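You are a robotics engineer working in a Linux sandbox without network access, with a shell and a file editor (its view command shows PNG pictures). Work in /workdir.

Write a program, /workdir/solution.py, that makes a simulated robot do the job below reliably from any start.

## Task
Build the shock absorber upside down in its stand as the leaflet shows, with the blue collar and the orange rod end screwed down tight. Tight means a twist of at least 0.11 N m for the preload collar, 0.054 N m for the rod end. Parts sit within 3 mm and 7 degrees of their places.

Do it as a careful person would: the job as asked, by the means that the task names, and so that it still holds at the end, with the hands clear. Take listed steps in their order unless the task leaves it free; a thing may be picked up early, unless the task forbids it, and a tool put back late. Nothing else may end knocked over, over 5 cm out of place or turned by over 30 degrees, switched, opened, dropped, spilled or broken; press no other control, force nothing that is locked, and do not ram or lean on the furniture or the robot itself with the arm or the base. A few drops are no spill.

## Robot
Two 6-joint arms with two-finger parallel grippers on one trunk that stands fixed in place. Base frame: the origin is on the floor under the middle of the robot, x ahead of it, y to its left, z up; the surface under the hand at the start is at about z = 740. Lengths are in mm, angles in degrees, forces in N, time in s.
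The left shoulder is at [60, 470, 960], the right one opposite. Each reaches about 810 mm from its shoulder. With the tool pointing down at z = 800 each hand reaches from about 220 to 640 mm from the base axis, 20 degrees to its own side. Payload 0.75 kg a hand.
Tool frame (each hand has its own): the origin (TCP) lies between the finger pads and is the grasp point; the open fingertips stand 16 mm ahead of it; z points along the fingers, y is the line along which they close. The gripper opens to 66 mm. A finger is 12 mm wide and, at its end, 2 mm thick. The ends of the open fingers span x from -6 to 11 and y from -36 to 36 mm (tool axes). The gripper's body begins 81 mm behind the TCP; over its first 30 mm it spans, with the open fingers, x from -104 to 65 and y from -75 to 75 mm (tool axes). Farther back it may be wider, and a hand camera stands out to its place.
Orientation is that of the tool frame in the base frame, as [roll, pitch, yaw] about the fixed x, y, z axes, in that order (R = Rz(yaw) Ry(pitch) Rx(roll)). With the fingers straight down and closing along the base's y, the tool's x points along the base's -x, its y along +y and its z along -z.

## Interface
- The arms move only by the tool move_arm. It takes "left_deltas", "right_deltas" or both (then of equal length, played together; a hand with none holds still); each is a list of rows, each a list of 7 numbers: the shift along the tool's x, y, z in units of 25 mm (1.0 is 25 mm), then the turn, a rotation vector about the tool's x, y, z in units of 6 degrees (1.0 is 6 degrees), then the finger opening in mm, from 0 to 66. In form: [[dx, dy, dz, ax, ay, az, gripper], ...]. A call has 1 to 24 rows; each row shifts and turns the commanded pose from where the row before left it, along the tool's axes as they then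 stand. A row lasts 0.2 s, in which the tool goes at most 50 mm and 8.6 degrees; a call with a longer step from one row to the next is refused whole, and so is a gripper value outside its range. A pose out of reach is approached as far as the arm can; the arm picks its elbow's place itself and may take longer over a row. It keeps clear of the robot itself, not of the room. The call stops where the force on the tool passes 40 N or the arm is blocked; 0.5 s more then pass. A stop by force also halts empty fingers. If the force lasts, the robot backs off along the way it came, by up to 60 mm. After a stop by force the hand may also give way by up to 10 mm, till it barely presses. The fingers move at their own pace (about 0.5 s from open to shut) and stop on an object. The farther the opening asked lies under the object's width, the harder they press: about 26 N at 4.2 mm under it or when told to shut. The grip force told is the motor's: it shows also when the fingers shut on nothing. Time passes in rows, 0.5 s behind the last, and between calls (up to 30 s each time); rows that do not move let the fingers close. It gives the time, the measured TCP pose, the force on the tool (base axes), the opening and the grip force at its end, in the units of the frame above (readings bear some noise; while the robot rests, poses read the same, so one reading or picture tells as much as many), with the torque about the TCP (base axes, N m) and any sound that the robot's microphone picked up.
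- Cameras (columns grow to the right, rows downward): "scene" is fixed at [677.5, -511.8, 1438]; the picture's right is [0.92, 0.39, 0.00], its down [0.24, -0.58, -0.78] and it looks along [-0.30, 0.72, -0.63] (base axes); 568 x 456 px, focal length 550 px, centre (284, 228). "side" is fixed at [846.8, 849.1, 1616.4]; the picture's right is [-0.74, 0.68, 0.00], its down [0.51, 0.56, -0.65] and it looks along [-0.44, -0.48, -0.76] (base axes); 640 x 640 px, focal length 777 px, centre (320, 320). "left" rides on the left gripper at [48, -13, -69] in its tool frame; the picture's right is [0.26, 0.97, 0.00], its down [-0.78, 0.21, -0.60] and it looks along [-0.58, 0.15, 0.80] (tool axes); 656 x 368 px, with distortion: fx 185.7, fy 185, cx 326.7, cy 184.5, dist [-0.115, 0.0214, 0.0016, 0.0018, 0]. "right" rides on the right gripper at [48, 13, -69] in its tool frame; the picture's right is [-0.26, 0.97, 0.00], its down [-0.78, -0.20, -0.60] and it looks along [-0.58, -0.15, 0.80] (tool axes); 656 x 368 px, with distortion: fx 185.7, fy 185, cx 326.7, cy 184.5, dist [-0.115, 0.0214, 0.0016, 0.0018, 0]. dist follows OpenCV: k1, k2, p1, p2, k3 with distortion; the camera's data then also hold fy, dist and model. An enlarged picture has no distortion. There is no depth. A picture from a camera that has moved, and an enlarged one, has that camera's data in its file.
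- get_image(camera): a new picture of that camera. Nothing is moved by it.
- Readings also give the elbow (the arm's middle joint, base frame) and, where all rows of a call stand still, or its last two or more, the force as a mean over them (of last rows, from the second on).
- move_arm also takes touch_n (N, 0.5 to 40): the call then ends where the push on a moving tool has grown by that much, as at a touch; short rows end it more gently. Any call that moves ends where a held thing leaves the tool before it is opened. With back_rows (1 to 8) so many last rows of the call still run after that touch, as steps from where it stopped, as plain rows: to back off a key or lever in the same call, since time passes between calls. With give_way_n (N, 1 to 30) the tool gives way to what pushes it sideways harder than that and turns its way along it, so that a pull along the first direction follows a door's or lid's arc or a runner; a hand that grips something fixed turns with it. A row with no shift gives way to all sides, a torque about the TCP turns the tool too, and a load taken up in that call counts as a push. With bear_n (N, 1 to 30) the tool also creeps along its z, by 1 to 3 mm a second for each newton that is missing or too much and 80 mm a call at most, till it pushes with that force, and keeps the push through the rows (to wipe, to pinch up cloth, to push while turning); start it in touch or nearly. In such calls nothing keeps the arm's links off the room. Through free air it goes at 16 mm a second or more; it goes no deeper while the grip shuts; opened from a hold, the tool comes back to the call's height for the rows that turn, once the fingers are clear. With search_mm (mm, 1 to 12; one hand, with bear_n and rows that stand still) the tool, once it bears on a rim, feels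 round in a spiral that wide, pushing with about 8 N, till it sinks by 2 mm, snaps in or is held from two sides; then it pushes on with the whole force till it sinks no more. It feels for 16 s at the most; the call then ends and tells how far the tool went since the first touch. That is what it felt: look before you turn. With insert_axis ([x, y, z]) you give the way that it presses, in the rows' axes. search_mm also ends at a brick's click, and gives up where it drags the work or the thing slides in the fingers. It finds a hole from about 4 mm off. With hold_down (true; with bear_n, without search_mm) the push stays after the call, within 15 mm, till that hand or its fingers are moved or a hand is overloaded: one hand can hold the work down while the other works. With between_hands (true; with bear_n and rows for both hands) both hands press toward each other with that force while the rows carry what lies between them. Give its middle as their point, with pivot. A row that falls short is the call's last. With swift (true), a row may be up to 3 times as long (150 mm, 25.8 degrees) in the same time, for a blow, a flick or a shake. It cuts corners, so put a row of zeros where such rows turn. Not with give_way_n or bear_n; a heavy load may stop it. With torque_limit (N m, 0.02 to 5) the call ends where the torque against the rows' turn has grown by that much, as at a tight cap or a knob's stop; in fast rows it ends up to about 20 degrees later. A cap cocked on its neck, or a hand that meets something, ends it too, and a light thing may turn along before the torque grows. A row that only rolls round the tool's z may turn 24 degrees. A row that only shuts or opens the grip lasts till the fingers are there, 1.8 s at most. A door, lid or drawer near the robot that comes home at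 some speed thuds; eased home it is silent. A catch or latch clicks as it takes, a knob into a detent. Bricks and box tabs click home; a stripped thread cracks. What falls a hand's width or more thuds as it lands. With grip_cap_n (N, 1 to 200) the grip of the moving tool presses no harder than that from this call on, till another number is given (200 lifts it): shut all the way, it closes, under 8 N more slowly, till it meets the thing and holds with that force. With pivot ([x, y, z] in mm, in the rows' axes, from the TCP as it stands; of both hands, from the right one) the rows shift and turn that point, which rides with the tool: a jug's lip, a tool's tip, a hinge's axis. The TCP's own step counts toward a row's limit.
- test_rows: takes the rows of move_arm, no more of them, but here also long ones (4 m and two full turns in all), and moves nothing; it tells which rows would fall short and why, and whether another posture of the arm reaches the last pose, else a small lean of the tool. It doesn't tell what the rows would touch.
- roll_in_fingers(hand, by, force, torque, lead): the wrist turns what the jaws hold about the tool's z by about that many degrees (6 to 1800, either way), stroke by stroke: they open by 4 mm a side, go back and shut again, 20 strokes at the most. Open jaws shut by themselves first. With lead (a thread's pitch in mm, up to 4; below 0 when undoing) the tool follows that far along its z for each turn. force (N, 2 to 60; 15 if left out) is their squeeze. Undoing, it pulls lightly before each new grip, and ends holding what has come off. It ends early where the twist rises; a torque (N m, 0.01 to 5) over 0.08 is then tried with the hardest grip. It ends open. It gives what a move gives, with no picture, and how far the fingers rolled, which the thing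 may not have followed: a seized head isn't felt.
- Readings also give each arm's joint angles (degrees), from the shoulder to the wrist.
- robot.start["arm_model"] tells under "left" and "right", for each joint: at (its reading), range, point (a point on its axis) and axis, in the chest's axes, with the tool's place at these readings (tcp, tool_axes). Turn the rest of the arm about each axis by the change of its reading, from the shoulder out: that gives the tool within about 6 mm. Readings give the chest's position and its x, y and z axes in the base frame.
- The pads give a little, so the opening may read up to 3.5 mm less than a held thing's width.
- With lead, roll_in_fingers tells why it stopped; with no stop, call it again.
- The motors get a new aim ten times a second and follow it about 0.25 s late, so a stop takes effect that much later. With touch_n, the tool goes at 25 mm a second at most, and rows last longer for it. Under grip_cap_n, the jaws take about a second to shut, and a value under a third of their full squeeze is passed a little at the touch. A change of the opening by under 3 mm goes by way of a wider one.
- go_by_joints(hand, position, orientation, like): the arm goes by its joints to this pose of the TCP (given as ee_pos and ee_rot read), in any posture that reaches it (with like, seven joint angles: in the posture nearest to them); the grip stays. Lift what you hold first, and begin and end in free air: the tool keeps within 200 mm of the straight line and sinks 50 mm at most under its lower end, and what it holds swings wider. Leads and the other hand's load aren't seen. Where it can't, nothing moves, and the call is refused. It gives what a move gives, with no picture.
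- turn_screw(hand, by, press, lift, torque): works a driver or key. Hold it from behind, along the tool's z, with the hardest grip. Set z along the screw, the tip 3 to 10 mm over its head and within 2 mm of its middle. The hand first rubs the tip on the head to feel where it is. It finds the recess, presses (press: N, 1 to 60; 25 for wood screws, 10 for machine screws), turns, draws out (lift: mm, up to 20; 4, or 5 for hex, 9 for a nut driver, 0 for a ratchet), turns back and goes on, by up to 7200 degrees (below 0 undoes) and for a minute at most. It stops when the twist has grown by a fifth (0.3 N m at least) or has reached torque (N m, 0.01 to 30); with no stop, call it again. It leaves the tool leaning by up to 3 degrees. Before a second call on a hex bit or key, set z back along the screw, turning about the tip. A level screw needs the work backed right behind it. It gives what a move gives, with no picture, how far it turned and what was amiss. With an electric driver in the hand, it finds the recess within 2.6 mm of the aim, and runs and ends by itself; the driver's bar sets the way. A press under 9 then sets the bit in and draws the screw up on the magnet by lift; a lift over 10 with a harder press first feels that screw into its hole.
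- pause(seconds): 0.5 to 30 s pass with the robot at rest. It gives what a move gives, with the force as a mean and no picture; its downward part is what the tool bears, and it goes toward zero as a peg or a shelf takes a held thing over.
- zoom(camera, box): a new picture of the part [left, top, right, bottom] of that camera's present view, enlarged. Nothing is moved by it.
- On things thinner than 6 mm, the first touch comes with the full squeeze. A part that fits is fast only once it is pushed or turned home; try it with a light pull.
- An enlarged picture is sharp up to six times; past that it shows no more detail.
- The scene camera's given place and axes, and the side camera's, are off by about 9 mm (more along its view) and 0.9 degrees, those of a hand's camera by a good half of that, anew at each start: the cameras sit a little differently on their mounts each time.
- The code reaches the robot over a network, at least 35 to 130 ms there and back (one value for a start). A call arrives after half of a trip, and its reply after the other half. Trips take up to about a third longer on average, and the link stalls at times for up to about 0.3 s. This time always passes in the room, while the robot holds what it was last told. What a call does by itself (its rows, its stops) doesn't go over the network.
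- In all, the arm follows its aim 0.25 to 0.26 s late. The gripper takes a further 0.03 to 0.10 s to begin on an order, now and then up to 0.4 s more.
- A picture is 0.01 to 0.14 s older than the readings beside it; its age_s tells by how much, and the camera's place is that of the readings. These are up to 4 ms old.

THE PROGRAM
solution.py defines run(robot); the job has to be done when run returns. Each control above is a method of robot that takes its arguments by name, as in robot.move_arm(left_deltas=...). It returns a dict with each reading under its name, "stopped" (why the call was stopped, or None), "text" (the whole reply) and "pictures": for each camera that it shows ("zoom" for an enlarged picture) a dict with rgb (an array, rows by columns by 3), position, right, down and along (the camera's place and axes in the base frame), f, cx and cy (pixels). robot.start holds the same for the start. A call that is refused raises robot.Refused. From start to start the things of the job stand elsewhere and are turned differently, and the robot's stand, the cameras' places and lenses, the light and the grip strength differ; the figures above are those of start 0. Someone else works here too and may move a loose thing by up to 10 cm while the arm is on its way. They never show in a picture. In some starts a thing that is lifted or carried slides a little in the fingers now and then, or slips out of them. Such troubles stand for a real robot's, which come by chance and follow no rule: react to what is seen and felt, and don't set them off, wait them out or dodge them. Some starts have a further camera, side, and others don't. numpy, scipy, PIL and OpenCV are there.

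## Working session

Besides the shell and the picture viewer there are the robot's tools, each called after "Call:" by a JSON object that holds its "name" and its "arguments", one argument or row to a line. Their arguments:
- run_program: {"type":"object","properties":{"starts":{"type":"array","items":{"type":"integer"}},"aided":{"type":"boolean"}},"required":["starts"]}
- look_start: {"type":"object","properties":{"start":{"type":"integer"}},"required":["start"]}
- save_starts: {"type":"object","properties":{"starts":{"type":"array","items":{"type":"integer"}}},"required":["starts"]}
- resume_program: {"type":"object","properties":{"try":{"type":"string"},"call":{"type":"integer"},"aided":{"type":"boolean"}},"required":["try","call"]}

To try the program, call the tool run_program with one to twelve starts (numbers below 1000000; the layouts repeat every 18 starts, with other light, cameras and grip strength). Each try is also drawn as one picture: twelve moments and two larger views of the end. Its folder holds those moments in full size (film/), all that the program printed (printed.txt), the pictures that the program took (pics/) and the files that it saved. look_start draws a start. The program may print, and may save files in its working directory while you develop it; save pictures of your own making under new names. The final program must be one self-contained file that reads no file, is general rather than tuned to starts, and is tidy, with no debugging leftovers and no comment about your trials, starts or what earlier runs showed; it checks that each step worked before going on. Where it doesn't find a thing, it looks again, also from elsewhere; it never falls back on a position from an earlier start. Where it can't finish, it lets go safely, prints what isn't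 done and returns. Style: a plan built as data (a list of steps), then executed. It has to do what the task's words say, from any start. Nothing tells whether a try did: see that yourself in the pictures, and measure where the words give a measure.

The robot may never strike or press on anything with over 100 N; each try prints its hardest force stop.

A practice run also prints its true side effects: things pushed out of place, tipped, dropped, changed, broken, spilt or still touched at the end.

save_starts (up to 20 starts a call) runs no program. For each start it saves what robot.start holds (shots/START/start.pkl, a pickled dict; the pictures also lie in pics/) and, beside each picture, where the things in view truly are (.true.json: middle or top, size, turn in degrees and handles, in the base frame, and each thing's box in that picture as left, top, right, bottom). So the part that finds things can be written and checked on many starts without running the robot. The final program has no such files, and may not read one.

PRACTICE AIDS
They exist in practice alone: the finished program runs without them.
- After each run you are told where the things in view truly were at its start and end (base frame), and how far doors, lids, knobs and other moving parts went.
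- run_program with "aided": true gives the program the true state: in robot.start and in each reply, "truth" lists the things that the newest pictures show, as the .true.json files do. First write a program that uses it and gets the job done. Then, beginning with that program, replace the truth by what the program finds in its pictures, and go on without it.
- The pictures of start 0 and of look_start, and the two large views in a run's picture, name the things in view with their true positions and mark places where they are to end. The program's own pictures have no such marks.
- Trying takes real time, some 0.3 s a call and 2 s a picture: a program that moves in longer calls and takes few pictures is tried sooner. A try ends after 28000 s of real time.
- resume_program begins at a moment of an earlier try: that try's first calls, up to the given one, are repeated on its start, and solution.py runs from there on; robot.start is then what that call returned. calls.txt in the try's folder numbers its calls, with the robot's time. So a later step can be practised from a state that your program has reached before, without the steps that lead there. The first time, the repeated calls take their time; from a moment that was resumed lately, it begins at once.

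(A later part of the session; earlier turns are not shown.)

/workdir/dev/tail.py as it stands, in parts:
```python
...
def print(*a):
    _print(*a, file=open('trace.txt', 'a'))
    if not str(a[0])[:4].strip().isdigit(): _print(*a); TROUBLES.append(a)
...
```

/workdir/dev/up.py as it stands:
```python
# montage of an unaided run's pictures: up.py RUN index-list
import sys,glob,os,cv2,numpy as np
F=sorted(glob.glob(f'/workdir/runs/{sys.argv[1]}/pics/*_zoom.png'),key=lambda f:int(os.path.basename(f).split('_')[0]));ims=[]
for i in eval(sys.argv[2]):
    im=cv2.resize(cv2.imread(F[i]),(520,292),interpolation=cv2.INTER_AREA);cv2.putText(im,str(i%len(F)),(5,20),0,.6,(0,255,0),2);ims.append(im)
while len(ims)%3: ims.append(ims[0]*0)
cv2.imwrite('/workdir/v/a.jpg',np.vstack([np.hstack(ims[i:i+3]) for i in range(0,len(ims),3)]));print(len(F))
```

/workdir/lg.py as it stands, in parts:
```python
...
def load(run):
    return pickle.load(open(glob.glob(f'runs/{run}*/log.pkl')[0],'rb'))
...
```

View /workdir/v/a.jpg

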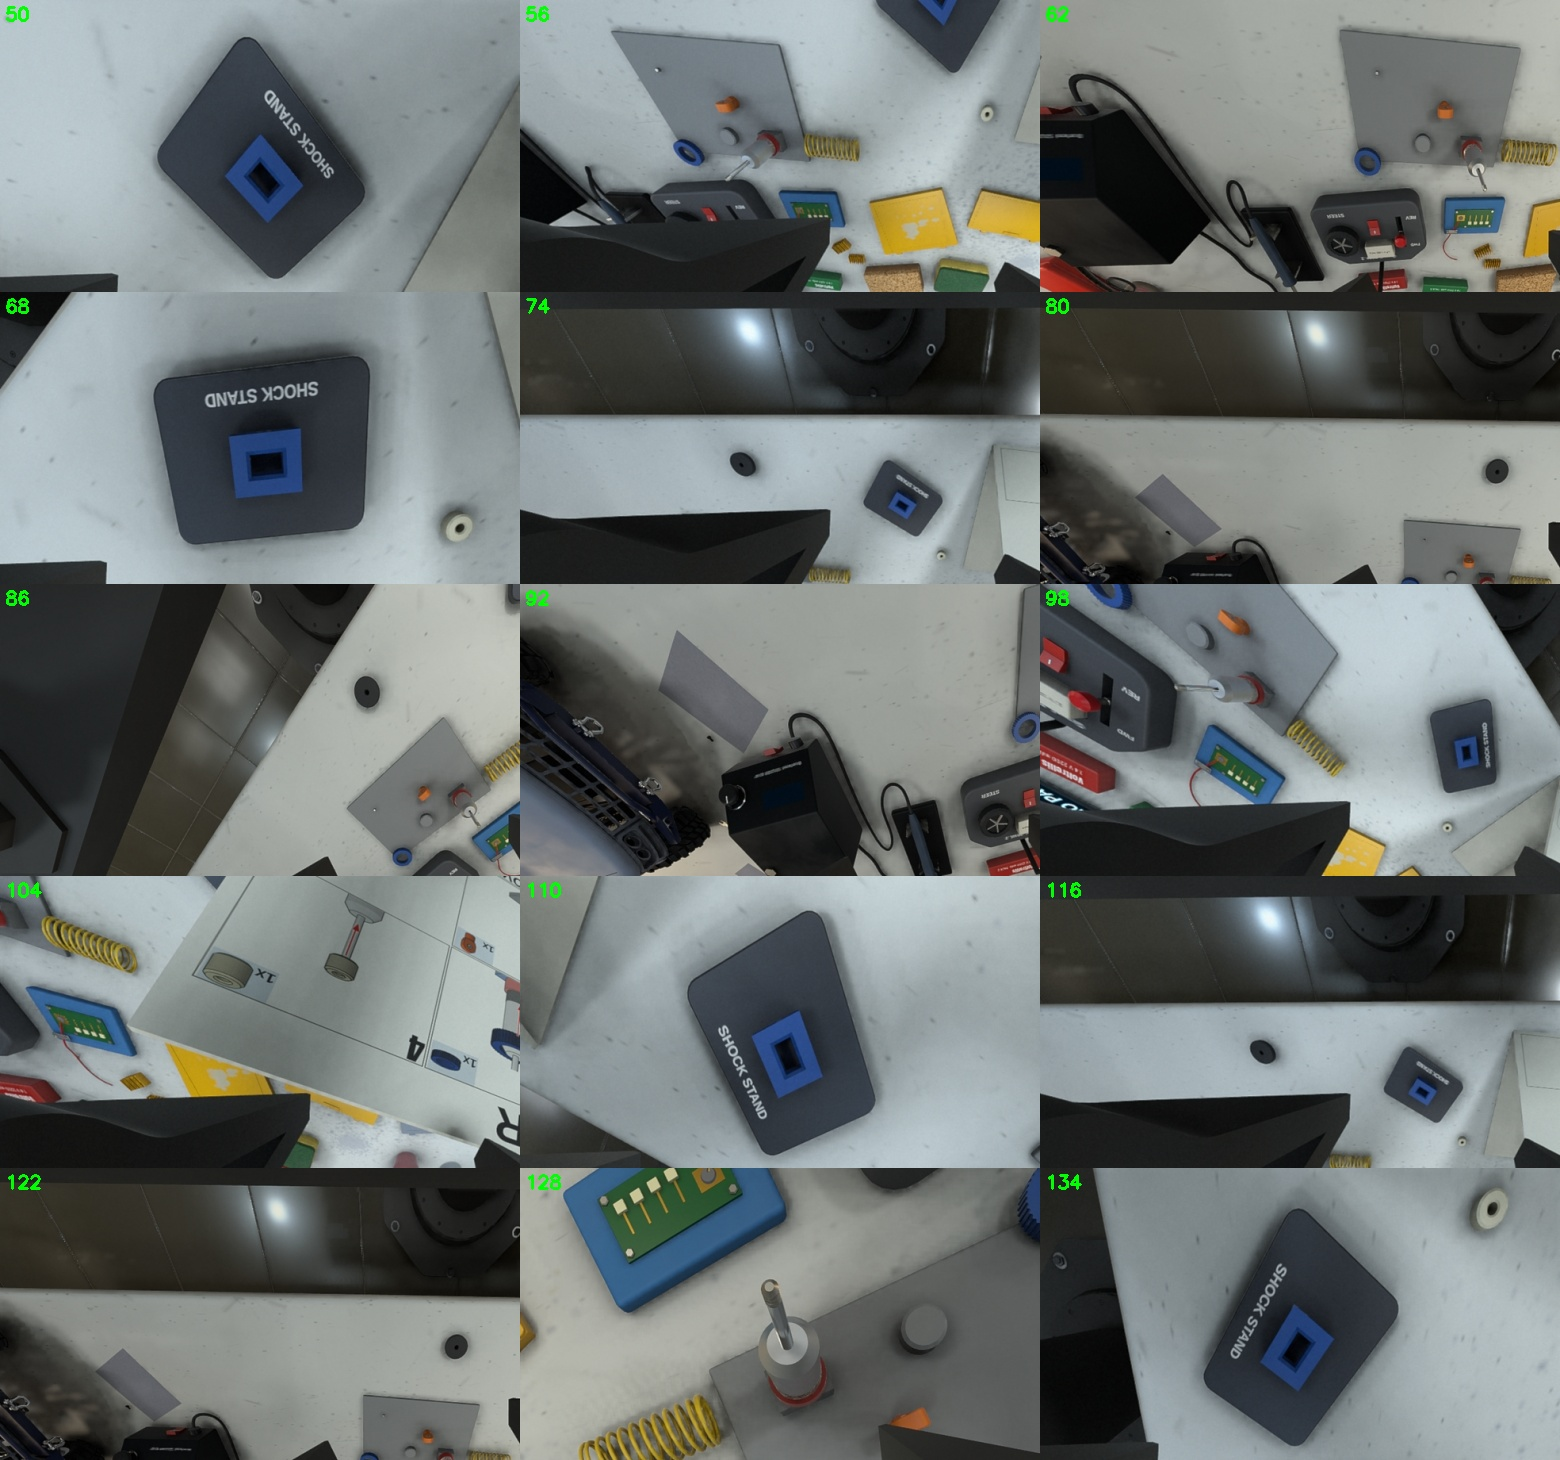

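```bash
cd /workdir && sed -n 284,335p src/60_job.py; cat dev/rp.py; cat dev/r1.py
```

```text
                moved = self.examine(arm, kind, kind not in (STAND, BODY))
                if kind is BODY:
                    self.align_with_holder(arm)
                continue
            arm.move(backed(grasp.place @ grasp.grip, 28))
            moved = self.examine(arm, kind, kind.may_lean())
            if moved < 5:
                return grasp
        self.give_up(kind)
        raise Trouble(f"the {kind.name} does not stay put")

    def align_with_holder(self, arm):
        """A body standing in the holder hides its tab, which lies along the holder."""
        body = self.places[BODY]
        if axis_of(body)[2] > 0.9 and origin(body)[2] > TABLE + 3:
            holder = shift((origin(body) - carry(self.places[HOLDER], HOLDER.patch)) * [1, 1, 0]) @ self.places[HOLDER]
            view = arm.look(carry(holder, HOLDER.corners()), 14).behind(self.bench.blinds())
            sure, pose = refine(view, HOLDER, [holder], np.array([5, 5, 0.3, 0.3, 0.3, 8]))
            self.places[HOLDER] = pose if sure > SEEN else holder
            if sure < SEEN:
                self.recognise(HOLDER, [arm.view(WIDE)])
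            self.places[BODY] = shift(origin(body)) @ turn(Z, yaw_of(self.places[HOLDER]))

    def take(self, kind):
        """Grip a thing where it lies."""
        grasp = self.approach(kind)
        arm, pad = grasp.arm, HANDLING[kind].pad()

        def goal():
            place = self.places[kind]
            if HANDLING[kind].is_round():
                place = shift(kind.middle(place) - kind.middle(grasp.place)) @ grasp.place
            return place @ grasp.grip

        arm.settle(backed(goal(), 18), pad, 2)
        arm.move(backed(goal(), 5), 6)
        arm.settle(goal(), pad)
        stayed = self.examine(arm, kind) <= 5
        if stayed:
            arm.settle(goal(), pad)
        if not stayed or (carry(arm.pose - goal(), pad)[2] > 3.5 and len(arm.snags) < 2):
            arm.snags.append(arm.pose)
            self.gauge_height(arm, kind)
            raise Trouble(f"the {kind.name} does not lie between the fingers as expected")
        held = inverse(arm.pose) @ goal() @ inverse(grasp.grip)
        held[1, 3] = inverse(grasp.grip)[1, 3]
        arm.pinch(HANDLING[kind].width(grasp.grip))
        arm.load, arm.load_pose = kind, held
        if not arm.holds():
            arm.snags.append(arm.pose)
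            raise Trouble(f"the fingers missed the {kind.name}")
        return grasp
# replay of an unaided run's pictures: calibrate + survey, gives a Job
from lib import *
import json,re
class RP:
    Refused=KeyboardInterrupt
    def __init__(s,run):
        s.start=pickle.load(open(f"/workdir/shots/{run.split('start')[1]}/start.pkl",'rb'))
        s.files=sorted(glob.glob(f'/workdir/runs/{run}/pics/*_zoom.json'),key=lambda f:int(os.path.basename(f).split('_')[0]));s.i=0;s.f0=json.load(open(s.files[0]))['f']
        s.calls=[int(l.split()[0]) for l in open(f'/workdir/runs/{run}/calls.txt') if 'zoom' in l]
    def pic(s,i):
        p=json.load(open(s.files[i]));p['rgb']=cv2.imread(s.files[i][:-4]+'png')[...,::-1];return p
    def at(s,call): s.i=s.calls.index(call)
    def zoom(s,camera,box):
        F={WIDE:270.,TILES[0]:318.8,TILES[1]:321.8,(207,90,447,230):455.6};F={k:v*s.f0/455.6 for k,v in F.items()};f=lambda:json.load(open(s.files[s.i]))['f']
        if tuple(box) in F:
            while abs(f()-F[tuple(box)])>3: s.i+=1
        elif min(abs(f()-v) for v in F.values())<2: s.i-=1
        p=s.pic(s.i);s.i+=1;a=s.J.arms[camera=='right'];a.reading=a.linkage.angles(camera_pose(p)@inverse(a.told_mount));s.last=p;return {'pictures':{'zoom':p}}
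def _grip(s,o): s.opening=o;s.gap=o
def _travel(s,a,g): a.gap=a.opening;o=s.arms[a is s.arms[0]];o.reading=o.linkage.angles(lookout(o,*PARKED,height=1090))
def prepare(run):
    r=RP(run);J=r.J=Job(r);Arm.grip=_grip;Job.travel=_travel;f=f'/workdir/runs/{run}/rp.pkl'
    if not os.path.exists(f):
        J.calibrate();J.survey();B=J.bench
        pickle.dump(([(a.mount,a.offsets) for a in J.arms],{k.name:p for k,p in B.places.items()},B.room,B.clutter,r.i),open(f,'wb'))
    A,P,J.bench.room,J.bench.clutter,r.i=pickle.load(open(f,'rb'))
    for a,(m,o) in zip(J.arms,A): a.mount,a.offsets=m,o
    J.places.update({KINDS[n]:p for n,p in P.items()});J.bench.builder=J.arms[0]
    return r,J,J.bench
if __name__=='__main__':
    r,J,B=prepare(sys.argv[1]);print(r.calls[r.i],[a.offsets for a in J.arms])
    for k,p in B.places.items(): print(k.name,k.middle(p),yaw_of(p))
from rp import *
r=RP(sys.argv[1]);J=r.J=Job(r);print(len(r.files),len(r.calls))
a=J.arms[0]
for i in eval(sys.argv[2]):
    p=json.load(open(r.files[i]));T=camera_pose(p)@inverse(a.told_mount);print(i,r.calls[i],os.path.basename(r.files[i]),origin(T).round(),round(angle_between(axis_of(T),-Z)),round(yaw_of(T)),p['f'])
```

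Call:
{"name": "save_starts", "arguments": {
  "starts": [209,211]
}}

```text
shots/209: start.pkl, pics/000_scene.true.json, pics/000_right.true.json, pics/000_left.true.json, pics/000_side.true.json
shots/211: start.pkl, pics/000_scene.true.json, pics/000_right.true.json, pics/000_left.true.json, pics/000_side.true.json
```

```bash
cd /workdir/dev && python r1.py 039_start209 "range(28,132)" 2>&1 | cut -c1-100; time python rp.py 039_start209
```

```text
299 299
28 56 070_zoom.json [ 442. -170. 1045.] 0 -110 270.0
29 57 071_zoom.json [ 442. -170. 1045.] 0 -110 575.8
30 60 075_zoom.json [ 290. -149. 1050.] 7 165 318.8
31 61 076_zoom.json [ 290. -149. 1050.] 7 165 321.8
32 63 079_zoom.json [ 374. -112. 1044.] 5 165 318.8
33 64 080_zoom.json [ 374. -112. 1044.] 5 165 321.8
34 66 082_zoom.json [ 426. -129. 1047.] 12 163 318.8
35 67 083_zoom.json [ 426. -129. 1047.] 12 163 321.8
36 72 090_zoom.json [ 299.  158. 1039.] 2 164 318.8
37 73 091_zoom.json [ 299.  158. 1039.] 2 164 321.8
38 75 093_zoom.json [ 379.  117. 1047.] 4 165 318.8
39 76 094_zoom.json [ 379.  117. 1047.] 4 165 321.8
40 78 097_zoom.json [ 430.  138. 1043.] 14 165 318.8
41 79 098_zoom.json [ 430.  138. 1043.] 14 165 321.8
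42 85 106_zoom.json [ 502. -119.  890.] 31 70 569.9
43 86 107_zoom.json [ 502. -119.  890.] 31 70 358.7
44 89 110_zoom.json [494. -99. 848.] 31 64 598.0
45 90 111_zoom.json [494. -99. 848.] 31 64 270.0
46 97 121_zoom.json [378. 112. 915.] 2 125 538.5
47 98 122_zoom.json [378. 112. 915.] 2 125 549.7
48 100 124_zoom.json [360. 114. 920.] 1 77 472.1
49 101 125_zoom.json [360. 114. 920.] 1 77 557.1
50 103 127_zoom.json [387. 132. 920.] 2 176 484.4
51 104 128_zoom.json [387. 132. 920.] 2 176 557.1
52 106 131_zoom.json [ 298.  158. 1047.] 1 165 318.8
53 107 132_zoom.json [ 298.  158. 1047.] 1 165 321.8
54 109 134_zoom.json [ 379.  116. 1041.] 4 165 318.8
55 110 135_zoom.json [ 380.  116. 1041.] 4 165 321.8
56 112 137_zoom.json [ 429.  136. 1046.] 14 165 318.8
57 113 138_zoom.json [ 429.  136. 1046.] 14 165 321.8
58 118 144_zoom.json [ 289. -145. 1043.] 6 164 318.8
59 119 145_zoom.json [ 289. -145. 1043.] 6 164 321.8
60 121 147_zoom.json [ 375. -111. 1049.] 5 165 318.8
61 122 148_zoom.json [ 375. -111. 1049.] 5 165 321.8
62 124 151_zoom.json [ 424. -131. 1042.] 12 163 318.8
63 125 152_zoom.json [ 424. -131. 1042.] 12 163 321.8
64 128 156_zoom.json [ 506. -123.  901.] 32 68 572.6
65 129 157_zoom.json [ 506. -123.  901.] 32 68 383.3
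66 132 160_zoom.json [495. -99. 846.] 31 64 597.2
67 133 161_zoom.json [495. -99. 846.] 31 64 270.0
68 140 170_zoom.json [378. 116. 916.] 3 126 540.8
69 141 171_zoom.json [378. 116. 916.] 3 126 555.9
70 143 173_zoom.json [361. 114. 919.] 2 76 472.5
71 144 174_zoom.json [361. 114. 919.] 2 76 557.8
72 146 176_zoom.json [387. 133. 921.] 1 176 480.3
73 147 177_zoom.json [387. 133. 921.] 1 176 557.1
74 149 179_zoom.json [ 300.  160. 1048.] 1 165 318.8
75 150 180_zoom.json [ 300.  160. 1048.] 1 165 321.8
76 152 182_zoom.json [ 377.  115. 1043.] 4 165 318.8
77 153 183_zoom.json [ 377.  115. 1043.] 4 165 321.8
78 155 186_zoom.json [ 429.  139. 1045.] 14 165 318.8
79 156 187_zoom.json [ 429.  139. 1045.] 14 165 321.8
80 161 192_zoom.json [ 292. -147. 1044.] 6 165 318.8
81 162 193_zoom.json [ 292. -147. 1044.] 6 165 321.8
82 164 196_zoom.json [ 373. -109. 1048.] 5 165 318.8
83 165 197_zoom.json [ 373. -109. 1048.] 5 165 321.8
84 167 199_zoom.json [ 424. -131. 1044.] 12 163 318.8
85 168 200_zoom.json [ 424. -131. 1044.] 12 163 321.8
86 170 203_zoom.json [ 385.  -94. 1049.] 7 121 318.8
87 171 204_zoom.json [ 385.  -94. 1049.] 7 121 321.8
88 174 207_zoom.json [ 437. -170. 1047.] 7 -110 318.8
89 175 208_zoom.json [ 437. -170. 1047.] 7 -110 321.8
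90 178 211_zoom.json [ 245. -323. 1048.] 7 150 318.8
91 179 212_zoom.json [ 245. -323. 1048.] 7 150 321.8
92 181 215_zoom.json [ 445. -324. 1038.] 8 148 318.8
93 182 216_zoom.json [ 445. -324. 1038.] 8 148 321.8
94 184 218_zoom.json [ 494. -219. 1048.] 25 175 318.8
95 185 219_zoom.json [ 494. -219. 1048.] 25 175 321.8
96 188 222_zoom.json [ 438. -168. 1050.] 6 0 318.8
97 189 223_zoom.json [ 438. -168. 1050.] 6 0 321.8
98 196 231_zoom.json [ 389.  100. 1035.] 3 -151 318.8
99 197 232_zoom.json [ 389.  100. 1035.] 3 -151 321.8
100 200 235_zoom.json [ 441.  179. 1045.] 1 80 318.8
101 201 236_zoom.json [ 441.  179. 1045.] 1 80 321.8
102 204 240_zoom.json [ 254.  336. 1047.] 0 179 318.8
103 205 241_zoom.json [ 254.  336. 1047.] 0 179 321.8
104 207 243_zoom.json [ 445.  337. 1039.] 8 179 318.8
105 208 244_zoom.json [ 445.  337. 1039.] 8 179 321.8
106 210 246_zoom.json [ 497.  228. 1043.] 24 149 318.8
107 211 247_zoom.json [ 497.  228. 1043.] 24 149 321.8
108 215 252_zoom.json [ 439.  175. 1044.] 1 -30 318.8
109 216 253_zoom.json [ 439.  175. 1044.] 1 -30 321.8
110 219 257_zoom.json [347. 128. 921.] 1 16 492.6
111 220 258_zoom.json [347. 128. 921.] 1 16 552.8
112 222 260_zoom.json [357. 114. 922.] 1 66 478.4
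113 223 261_zoom.json [357. 114. 922.] 1 66 554.1
114 225 263_zoom.json [348. 146. 923.] 1 -34 533.2
115 226 264_zoom.json [348. 146. 923.] 1 -34 554.1
116 229 267_zoom.json [ 299.  159. 1046.] 1 164 318.8
117 230 268_zoom.json [ 299.  159. 1046.] 1 164 321.8
118 232 270_zoom.json [ 379.  117. 1043.] 4 165 318.8
119 233 271_zoom.json [ 379.  117. 1043.] 4 165 321.8
120 235 273_zoom.json [ 427.  137. 1044.] 14 165 318.8
121 236 274_zoom.json [ 427.  137. 1044.] 14 165 321.8
122 241 280_zoom.json [ 293. -146. 1045.] 6 165 318.8
123 242 281_zoom.json [ 293. -146. 1045.] 6 165 321.8
124 244 283_zoom.json [ 372. -111. 1045.] 5 165 318.8
125 245 284_zoom.json [ 372. -111. 1045.] 5 165 321.8
126 247 286_zoom.json [ 427. -132. 1044.] 12 163 318.8
127 248 287_zoom.json [ 427. -132. 1044.] 12 163 321.8
128 251 291_zoom.json [434. -78. 876.] 24 -50 567.3
129 252 292_zoom.json [434. -78. 876.] 24 -50 354.4
130 257 297_zoom.json [494. -98. 844.] 31 64 559.0
131 258 298_zoom.json [494. -98. 844.] 31 64 270.0
85 [array([-0.03,  0.38, -0.36, -0.5 , -1.38, -0.3 ]), array([ 2.16,  0.55, -0.47, -6.72, -1.13,  1.22])]
stand [368.07 126.31 755.  ] 56.52673643582523
holder [ 452.54 -127.32  750.5 ] -93.5845565090888
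leaflet [411.67 447.83 872.5 ] -95.60345321538935
shock body [489.89 -79.44 803.5 ] 2.4737714417435512
coil spring [495.23  -4.7  752.7 ] -95.08609919046565
preload collar [ 507.23 -209.67  744.5 ] -21.820946873502518
rod end [ 452.25 -113.24  759.3 ] 92.70921466845276
spring seat [319.72 -86.07 746.  ] -51.41284554453247
bump stop [457.11 186.04 745.25] -9.202476144945804
real	0m45.496s
user	0m45.462s
sys	0m0.263s
```

```bash
cd /workdir && cat src/20_vision.py
```

```text
# ------------------------------------------------------------------ vision

def ramp(value, low, high):
    return np.clip((value - low) / (high - low), 0, 1)


def sample(image, pixels):
    return cv2.remap(image, pixels.astype(np.float32), None, cv2.INTER_LINEAR, borderMode=cv2.BORDER_REPLICATE)


# Colours by log(red / green), log(green / blue) and lightness, all against the table's.
COLOURS = {
    "blue": lambda r, y, light: ramp(-r - y, 0.25, 0.55),
    "red": lambda r, y, light: ramp(r - abs(y), 0.2, 0.5),
    "orange": lambda r, y, light: ramp(r, 0.25, 0.45) * ramp(y, 0.15, 0.35),
    "yellow": lambda r, y, light: ramp(y - 2 * abs(r), 0.06, 0.2),
    "cream": lambda r, y, light: (np.interp(y, [0.02, 0.1, 0.22, 0.35], [0, 1, 1, 0])
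                                  * ramp(abs(r - 0.04), 0.16, 0.08) * ramp(light, 0.15, 0.3)),
    "bench": lambda r, y, light: ramp(light, 0.4, 0.55) * ramp(abs(r) + abs(y), 0.3, 0.2),
    "dark": lambda r, y, light: ramp(-np.log(light), 0, 2) * ramp(abs(r + y), 0.6, 0.3),
    "grey": lambda r, y, light: ramp(-np.log(light), 0, 2) * ramp(abs(r + y), 0.6, 0.3) * ramp(light, 0.25, 0.4),
}


class View:
    """An enlarged picture, with its camera's pose and the blinds (shape, pose) that hide part of it."""

    def __init__(self, picture, camera, blinds=()):
        self.camera = camera
        self.blinds = list(blinds)
        self.focal = picture["f"]
        self.centre = np.array([picture["cx"], picture["cy"]]) - 0.5
        rgb = picture["rgb"].astype(np.float32) + 6
        self.size = np.array(rgb.shape[1::-1])
        soft = cv2.GaussianBlur(rgb, (0, 0), 1.2)
        white = self._white(soft[::4, ::4].reshape(-1, 3))
        self.plain = cv2.GaussianBlur(rgb, (0, 0), 0.8) / white
        self.tones = np.sqrt(self.plain)
        red, green, blue = np.moveaxis(np.log(soft / white), 2, 0)
        self._hues = red - green, green - blue, (soft / white).mean(2)
        self._colours = {}

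    @staticmethod
    def _white(pixels):
        """The colour of the table, taken from the light and nearly grey pixels."""
        tint = pixels.max(1) / pixels.min(1)
        grey = pixels[tint <= max(1.3, np.percentile(tint, 20))]
        light = grey.mean(1)
        level = np.percentile(light, 80)
        plain = grey[(light > 0.6 * level) & (grey.max(1) < 252)]
        cast = np.median(unit(plain if len(plain) > 50 else grey), 0)
        return (cast / cast.mean() * level).astype(np.float32)

    def behind(self, blinds):
        """The same view with further blinds."""
        view = copy(self)
        view.blinds = self.blinds + list(blinds)
        return view

    def colour(self, name):
        """How much each pixel has the named colour, from 0 to 1."""
        if name not in self._colours:
            image = COLOURS[name](*self._hues).astype(np.float32)
            if name == "yellow":  # close the gaps between the spring's coils
                width = int(self.focal / 60) * 2 + 1
                disc = cv2.getStructuringElement(cv2.MORPH_ELLIPSE, (width, width))
                image = cv2.morphologyEx(image, cv2.MORPH_CLOSE, disc)
            self._colours[name] = image
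        return self._colours[name]

    def project(self, points):
        local = (points - origin(self.camera)) @ self.camera[:3, :3]
        return local[..., :2] / np.maximum(local[..., 2:], 1) * self.focal + self.centre

    def scale(self, point):
        """Pixels per mm at a point."""
        return self.focal / max((point - origin(self.camera)) @ axis_of(self.camera), 30)

    def point(self, pixels, height):
        """The points at this height that the pixels show."""
        flat = (pixels - self.centre) / self.focal
        rays = flat @ self.camera[:3, :2].T + axis_of(self.camera)
        return origin(self.camera) + rays * (height - origin(self.camera)[2]) / np.minimum(rays[..., 2:], -1e-3)

    def patches(self, colour, radius, height):
        """The points at this height where a patch of a colour shows, the clearest first."""
        small = cv2.resize(self.colour(colour), None, fx=0.25, fy=0.25, interpolation=cv2.INTER_AREA)
        size = radius * self.scale(self.point(self.size / 2, height)) / 4
        peaks = cv2.GaussianBlur(small, (0, 0), 0.65 * size) - cv2.GaussianBlur(small, (0, 0), 1.4 * size)
        rows, columns = np.nonzero((peaks == maximum_filter(peaks, int(size) + 3)) & (peaks > 0.05))
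        order = np.argsort(-peaks[rows, columns])
        points = self.point(np.c_[columns, rows][order] * 4 + 1.5, height)
        return points[self.shows(points)]

    def shows(self, points):
        pixels = self.project(points)
        seen = ((pixels > 3) & (pixels < self.size - 4)).all(1)
        for shape, pose in self.blinds:
            back = inverse(pose)
            local, eye = carry(back, points), carry(back, origin(self.camera))
            rays = unit(local - eye)
            for piece in shape:
                near = seen & ((rays @ (piece.middle - eye)) ** 2 > norm(piece.middle - eye) ** 2 - piece.span ** 2)
                if near.any():
                    seen[near] = ~piece.hides(local[near], eye, 0.4)
        return seen

    def outline(self, shape, pose, spacing=3.0):
        """For each piece, samples of its visible outline: own points, pixels and outward normals."""
        eye = carry(inverse(pose), origin(self.camera))
        for piece in shape:
            ends = piece.outline(eye)
            if not len(ends):
                continue
            span = np.diff(self.project(carry(pose, ends)), axis=1)[:, 0]
            total = np.r_[0, np.cumsum(np.minimum(norm(span), 1000))]
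            at = np.arange(spacing / 2, total[-1], spacing)
            k = np.searchsorted(total, at) - 1
            share = ((at - total[k]) / np.diff(total)[k])[:, None]
            points = ends[k, 0] * (1 - share) + ends[k, 1] * share
            seen = self.shows(carry(pose, points))
            for other in shape:
                if other is not piece:
                    seen &= ~other.hides(points, eye)
            if seen.any():
                pixels = self.project(carry(pose, points[seen]))
                normals = unit(span[k[seen], ::-1]) * [1, -1]
                outward = ((pixels - self.project(carry(pose, piece.middle))) * normals).sum(1)
                yield piece, points[seen], pixels, normals * np.sign(outward)[:, None]

    def likeness(self, shape, pose, shifts, reach=2.0):
        """For each shift of a pose, how much more the shape's colours show inside its outline than outside."""
        total, count = np.zeros(len(shifts)), 6
        scale = self.scale(origin(pose))
        for piece, points, _, normals in self.outline(shape, pose, max(3.0, scale * reach / 2)):
            if piece.colour:
                pixels = self.project(carry(pose, points) + shifts[:, None])
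                for step in np.array([-1.5, -1.0, -0.5, 0.5, 1.0, 1.5]) * reach * scale:
                    total -= np.sign(step) * sample(self.colour(piece.colour), pixels + step * normals).sum(1) / 3
                count += len(points)
        return total / count

    def boldness(self, shape, pose, shifts):
        """For each shift of a pose, the share of the shape's outline across which the picture changes."""
        _, points, _, normals = zip(*self.outline(shape, pose, 6.0), (None, np.zeros((1, 3)), None, np.zeros((1, 2))))
        pixels = self.project(carry(pose, np.vstack(points)) + shifts[:, None])
        across = np.vstack(normals) * 0.5 * self.scale(origin(pose))
        steps = [norm(sample(self.tones, pixels + step) - sample(self.tones, pixels - step))
                 for step in (across, across[:, ::-1] * [1, -1])]
        return ramp(steps[0] - steps[1], 0, 0.2).mean(1)

    def edges(self, shape, pose, window):
        """Seek the picture's edge across each sample of a shape's outline.

        Gives the samples in the shape's frame, and for each its normal in the
        picture, the edge's pixel, how clear that edge is, and its say in a
        vote, in which a small piece counts for more than its length.
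        """
        steps = np.arange(-window - 2, window + 3)
        found = [(np.zeros((0, 3)), np.zeros((0, 2)), np.zeros((0, 2)), np.zeros(0), np.zeros(0))]
        for piece, points, pixels, normals in self.outline(shape, pose):
            lines = pixels[:, None] + steps[:, None] * normals[:, None]
            along = normals[:, None, ::-1] * [1, -1]

            def slope(image):
                profile = sum(sample(image, lines + side * along) for side in (-1, 0, 1))
                return (profile[:, :-2] - profile[:, 2:]) / 3

            contrast, clarity = norm(slope(self.plain)), norm(slope(self.tones))
            fading = slope(self.colour(piece.colour)) if piece.colour else np.zeros(clarity.shape)
            contrast, clarity = (np.hypot(each, 0.15 * np.maximum(fading, 0)) for each in (contrast, clarity))
            appeal = (np.minimum(clarity, 0.15) + 0.1 * clarity) * (1 + np.clip(6 * fading, -0.7, 2))
            peak = (contrast[:, 1:-1] >= contrast[:, :-2]) & (contrast[:, 1:-1] >= contrast[:, 2:])
            best = np.argmax(peak * appeal[:, 1:-1] * np.exp(-0.5 * (steps[2:-2] / window) ** 2), 1)
            rows = np.arange(len(best))
            a, b, c = (contrast[rows, best + i] for i in range(3))
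            offset = steps[best + 2] + 0.5 * np.clip((a - c) / (a - 2 * b + c - 1e-9), -1, 1)
            weights = peak[rows, best] * ramp(clarity[rows, best + 1], 0.02, 0.08)
            say = np.full(len(points), (len(points) + 10) ** -0.5)
            found.append((points, normals, pixels + offset[:, None] * normals, weights, say))
        return [np.concatenate(column) for column in zip(*found)]

    def misses(self, edges, pose):
        """By how many pixels the samples of a shape at pose miss their edges."""
        points, normals, pixels = edges[:3]
        return ((self.project(carry(pose, points)) - pixels) * normals).sum(1)

    def agreement(self, shape, pose):
        """The share of a shape's visible outline that the picture bears out."""
        tolerance = max(1.3, 0.35 * self.scale(origin(pose)))
        edges = self.edges(shape, pose, int(round(2.5 * tolerance)))
        borne_out = ramp(abs(self.misses(edges, pose)), 1.6 * tolerance, 0.4 * tolerance) * ramp(edges[3], 0, 0.3)
        return borne_out @ edges[4] / (edges[4].sum() + 0.5)


def softened(misses, scale):
    """Residuals under a Cauchy loss."""
    return np.sign(misses) * np.sqrt(np.log1p((misses / scale) ** 2))


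def fit(sights, pose, spread, about, slack=2.0):
    """Fit a pose to sights (view, shape), starting up to slack mm off.

    spread tells how far pose may be off, along and around the axes of the frame about.
    """
    rest = inverse(about) @ pose

    def moved(x):
        step = np.eye(4)
        step[:3, 3] = (x * spread)[:3]
        step[:3, :3] = cv2.Rodrigues(np.radians(x * spread)[3:])[0]
        return about @ step @ rest

    def residuals(x):
        now = moved(x)
        return np.concatenate([x] + [0.6 * edges[3] * softened(view.misses(edges, now), 0.2 * window)
                                     for view, edges, window in matches])

    x = np.zeros(6)
    for stage in np.linspace(1, 0, 6):
        matches = []
        for view, shape in sights:
            window = int(round(2.4 * max(1.5, slack * view.scale(origin(pose)) / 2.4) ** stage))
            matches.append((view, view.edges(shape, moved(x), window), window))
        x = least_squares(residuals, x, method="lm", max_nfev=60).x
    return moved(x)


def grid(*ranges):
    return np.array(list(product(*ranges)), float)


def ranked(findings):
    """Pairs of a score and a pose, the best first."""
    return sorted(findings, key=lambda finding: -finding[0])


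def on_bench(point):
    return 150 < point[0] < 680 and abs(point[1]) < 700


def merit(view, kind, pose, palest):
    """From 0 to 1, how surely a picture shows a thing at this pose.

    Where the outline is clear, glare may leave as little of its colour as the share palest.
    """
    likeness = view.likeness(kind.shape, pose, np.zeros((1, 3)), 1.2)[0] / kind.contrast
    agreement = view.agreement(kind.shape, pose)
    return agreement * ramp(likeness, 0.1, np.interp(agreement, [0.48, 0.68], [0.85, palest]))


def spot(view, kind, allowed=on_bench):
    """The best (merit, pose) for a thing that rests on the bench, anywhere in a picture."""
    reach = np.clip(kind.radius / 5, 1.5, 3.0)
    shifts = grid(range(-4, 5), range(-4, 5), [0]) * reach
    guesses = []
    for patch in [p for p in view.patches(kind.colour, kind.patch_radius, TABLE + kind.patch[2]) if allowed(p)][:7]:
        tried = []
        for pose in kind.attitudes():
            middle = carry(pose, kind.patch)
            pose = shift(view.point(view.project(patch), TABLE + 2 + middle[2]) - middle) @ pose
            likeness = view.likeness(kind.shape, pose, shifts, reach)
            tried.append((likeness.max() / kind.contrast, shift(shifts[likeness.argmax()]) @ pose))
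        guesses += [(min(likeness, 1) - 0.05 * rank, pose) for rank, (likeness, pose) in enumerate(ranked(tried))]
    guesses = ranked(guesses)
    likely = [pose for likeness, pose in guesses[:6] if likeness > max(0.25, 0.55 * guesses[0][0])]
    tilt = 12 if kind.may_lean() else 3
    sure, pose = refine(view, kind, likely, np.array([8, 8, 4, tilt, tilt, 10]), 1.5 * reach, palest=0.85)
    coloured = np.vstack([piece.corners for piece in kind.shape if piece.colour])
    return sure and sure * ramp(view.shows(carry(pose, coloured)).mean(), 0.2, 0.7), pose


def refine(view, kind, guesses, spread, slack=2.0, shifts=np.zeros((1, 3)), axes=np.eye(4), palest=0.35):
    """The best (merit, pose) to be had from these guesses, each first shifted to where its colours are."""
    found = [(0.0, None)]
    for pose in guesses:
        likeness = view.likeness(kind.shape, pose, shifts) / kind.contrast - 0.003 * norm(shifts)
        pose = shift(shifts[likeness.argmax()]) @ pose
        about = shift(kind.middle(pose) - origin(axes)) @ axes
        pose = fit([(view, kind.shape)], pose, spread, about, slack)
        found.append((merit(view, kind, pose, palest), pose))
    return ranked(found)[0]
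```

```bash
cd /workdir && python dev/up.py 039_start209 "[42,44,45,64,66,67,128,130,131]"; cd dev; python r1.py 039_start209 "range(132,175)" | cut -c1-100; python - <<'E'
import json
for t in json.load(open('/workdir/shots/209/pics/000_scene.true.json')) if isinstance(json.load(open('/workdir/shots/209/pics/000_scene.true.json')),list) else json.load(open('/workdir/shots/209/pics/000_scene.true.json')).get('things',[]):
    if any(k in str(t) for k in ('shock','holder','collar')): print(t)
E
```

```text
299
299 299
132 265 306_zoom.json [377. 116. 915.] 3 126 540.8
133 266 307_zoom.json [377. 116. 914.] 3 126 557.1
134 268 309_zoom.json [363. 114. 921.] 1 76 467.6
135 269 310_zoom.json [363. 114. 921.] 1 76 557.8
136 271 312_zoom.json [388. 132. 923.] 1 176 483.5
137 272 313_zoom.json [388. 132. 923.] 1 176 555.9
138 274 315_zoom.json [ 297.  157. 1045.] 1 165 318.8
139 275 316_zoom.json [ 297.  157. 1045.] 1 165 321.8
140 277 318_zoom.json [ 381.  117. 1044.] 4 165 318.8
141 278 319_zoom.json [ 381.  117. 1044.] 4 165 321.8
142 280 322_zoom.json [ 428.  137. 1044.] 14 165 318.8
143 281 323_zoom.json [ 428.  137. 1044.] 14 165 321.8
144 286 328_zoom.json [ 293. -146. 1043.] 6 164 318.8
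145 287 329_zoom.json [ 293. -146. 1043.] 6 164 321.8
146 289 331_zoom.json [ 376. -111. 1046.] 5 165 318.8
147 290 332_zoom.json [ 376. -111. 1046.] 5 165 321.8
148 292 334_zoom.json [ 423. -129. 1045.] 12 163 318.8
149 293 335_zoom.json [ 423. -129. 1045.] 12 163 321.8
150 296 339_zoom.json [ 507. -125.  902.] 32 71 569.3
151 297 340_zoom.json [ 507. -125.  902.] 32 71 374.9
152 300 343_zoom.json [ 497. -100.  847.] 31 64 594.4
153 304 347_zoom.json [494. -88. 818.] 31 64 337.6
154 306 349_zoom.json [495. -88. 817.] 31 64 491.6
155 311 354_zoom.json [495. -87. 856.] 31 64 483.5
156 314 357_zoom.json [362.  97. 858.] 26 35 504.6
157 315 358_zoom.json [362.  97. 858.] 26 35 541.9
158 321 365_zoom.json [370. 115. 841.] 25 36 538.5
159 332 376_zoom.json [369. 116. 823.] 26 36 538.5
160 342 387_zoom.json [377. 116. 914.] 2 126 540.2
161 343 388_zoom.json [377. 116. 914.] 2 126 557.1
162 349 394_zoom.json [ 490. -207.  841.] 2 -61 574.5
163 353 399_zoom.json [ 509. -210.  795.] 13 142 595.9
164 360 406_zoom.json [ 507. -209.  770.] 13 142 571.8
165 362 408_zoom.json [ 510. -209.  773.] 13 142 606.0
166 364 410_zoom.json [ 509. -209.  807.] 13 142 606.0
167 366 412_zoom.json [318.   9. 799.] 7 -167 606.7
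168 381 428_zoom.json [336.  14. 839.] 11 180 569.3
169 384 431_zoom.json [325.   8. 788.] 11 174 594.4
170 391 438_zoom.json [320.   9. 760.] 11 174 566.0
171 393 440_zoom.json [321.   9. 760.] 11 174 605.3
172 395 442_zoom.json [321.  10. 795.] 11 174 605.3
173 398 445_zoom.json [375. 110. 909.] 11 116 606.0
174 399 446_zoom.json [375. 110. 909.] 11 116 561.5
{'name': 'shock stand', 'centre': [363.0, 130.0, 755.0], 'size': [96.0, 72.0, 30.0], 'yaw': -123.0, 'tilt': 0, 'foot_top_z': [740.0, 770.0], 'box': [177, 266, 216, 296]}
{'name': 'shock body', 'centre': [483.0, -77.0, 804.0], 'size': [24.0, 24.0, 115.0], 'yaw': -94.0, 'tilt': 0, 'foot_top_z': [746.0, 861.0], 'box': [254, 214, 262, 238]}
{'name': 'preload collar', 'centre': [501.0, -205.0, 750.0], 'size': [32.0, 32.0, 9.0], 'yaw': 99.0, 'tilt': 4, 'foot_top_z': [745.0, 756.0], 'box': [290, 223, 299, 231]}
{'name': 'shock parts holder', 'centre': [448.0, -125.0, 751.0], 'size': [176.0, 116.0, 21.0], 'yaw': -94.0, 'tilt': 0, 'foot_top_z': [740.0, 761.0], 'box': [247, 229, 304, 262]}
```

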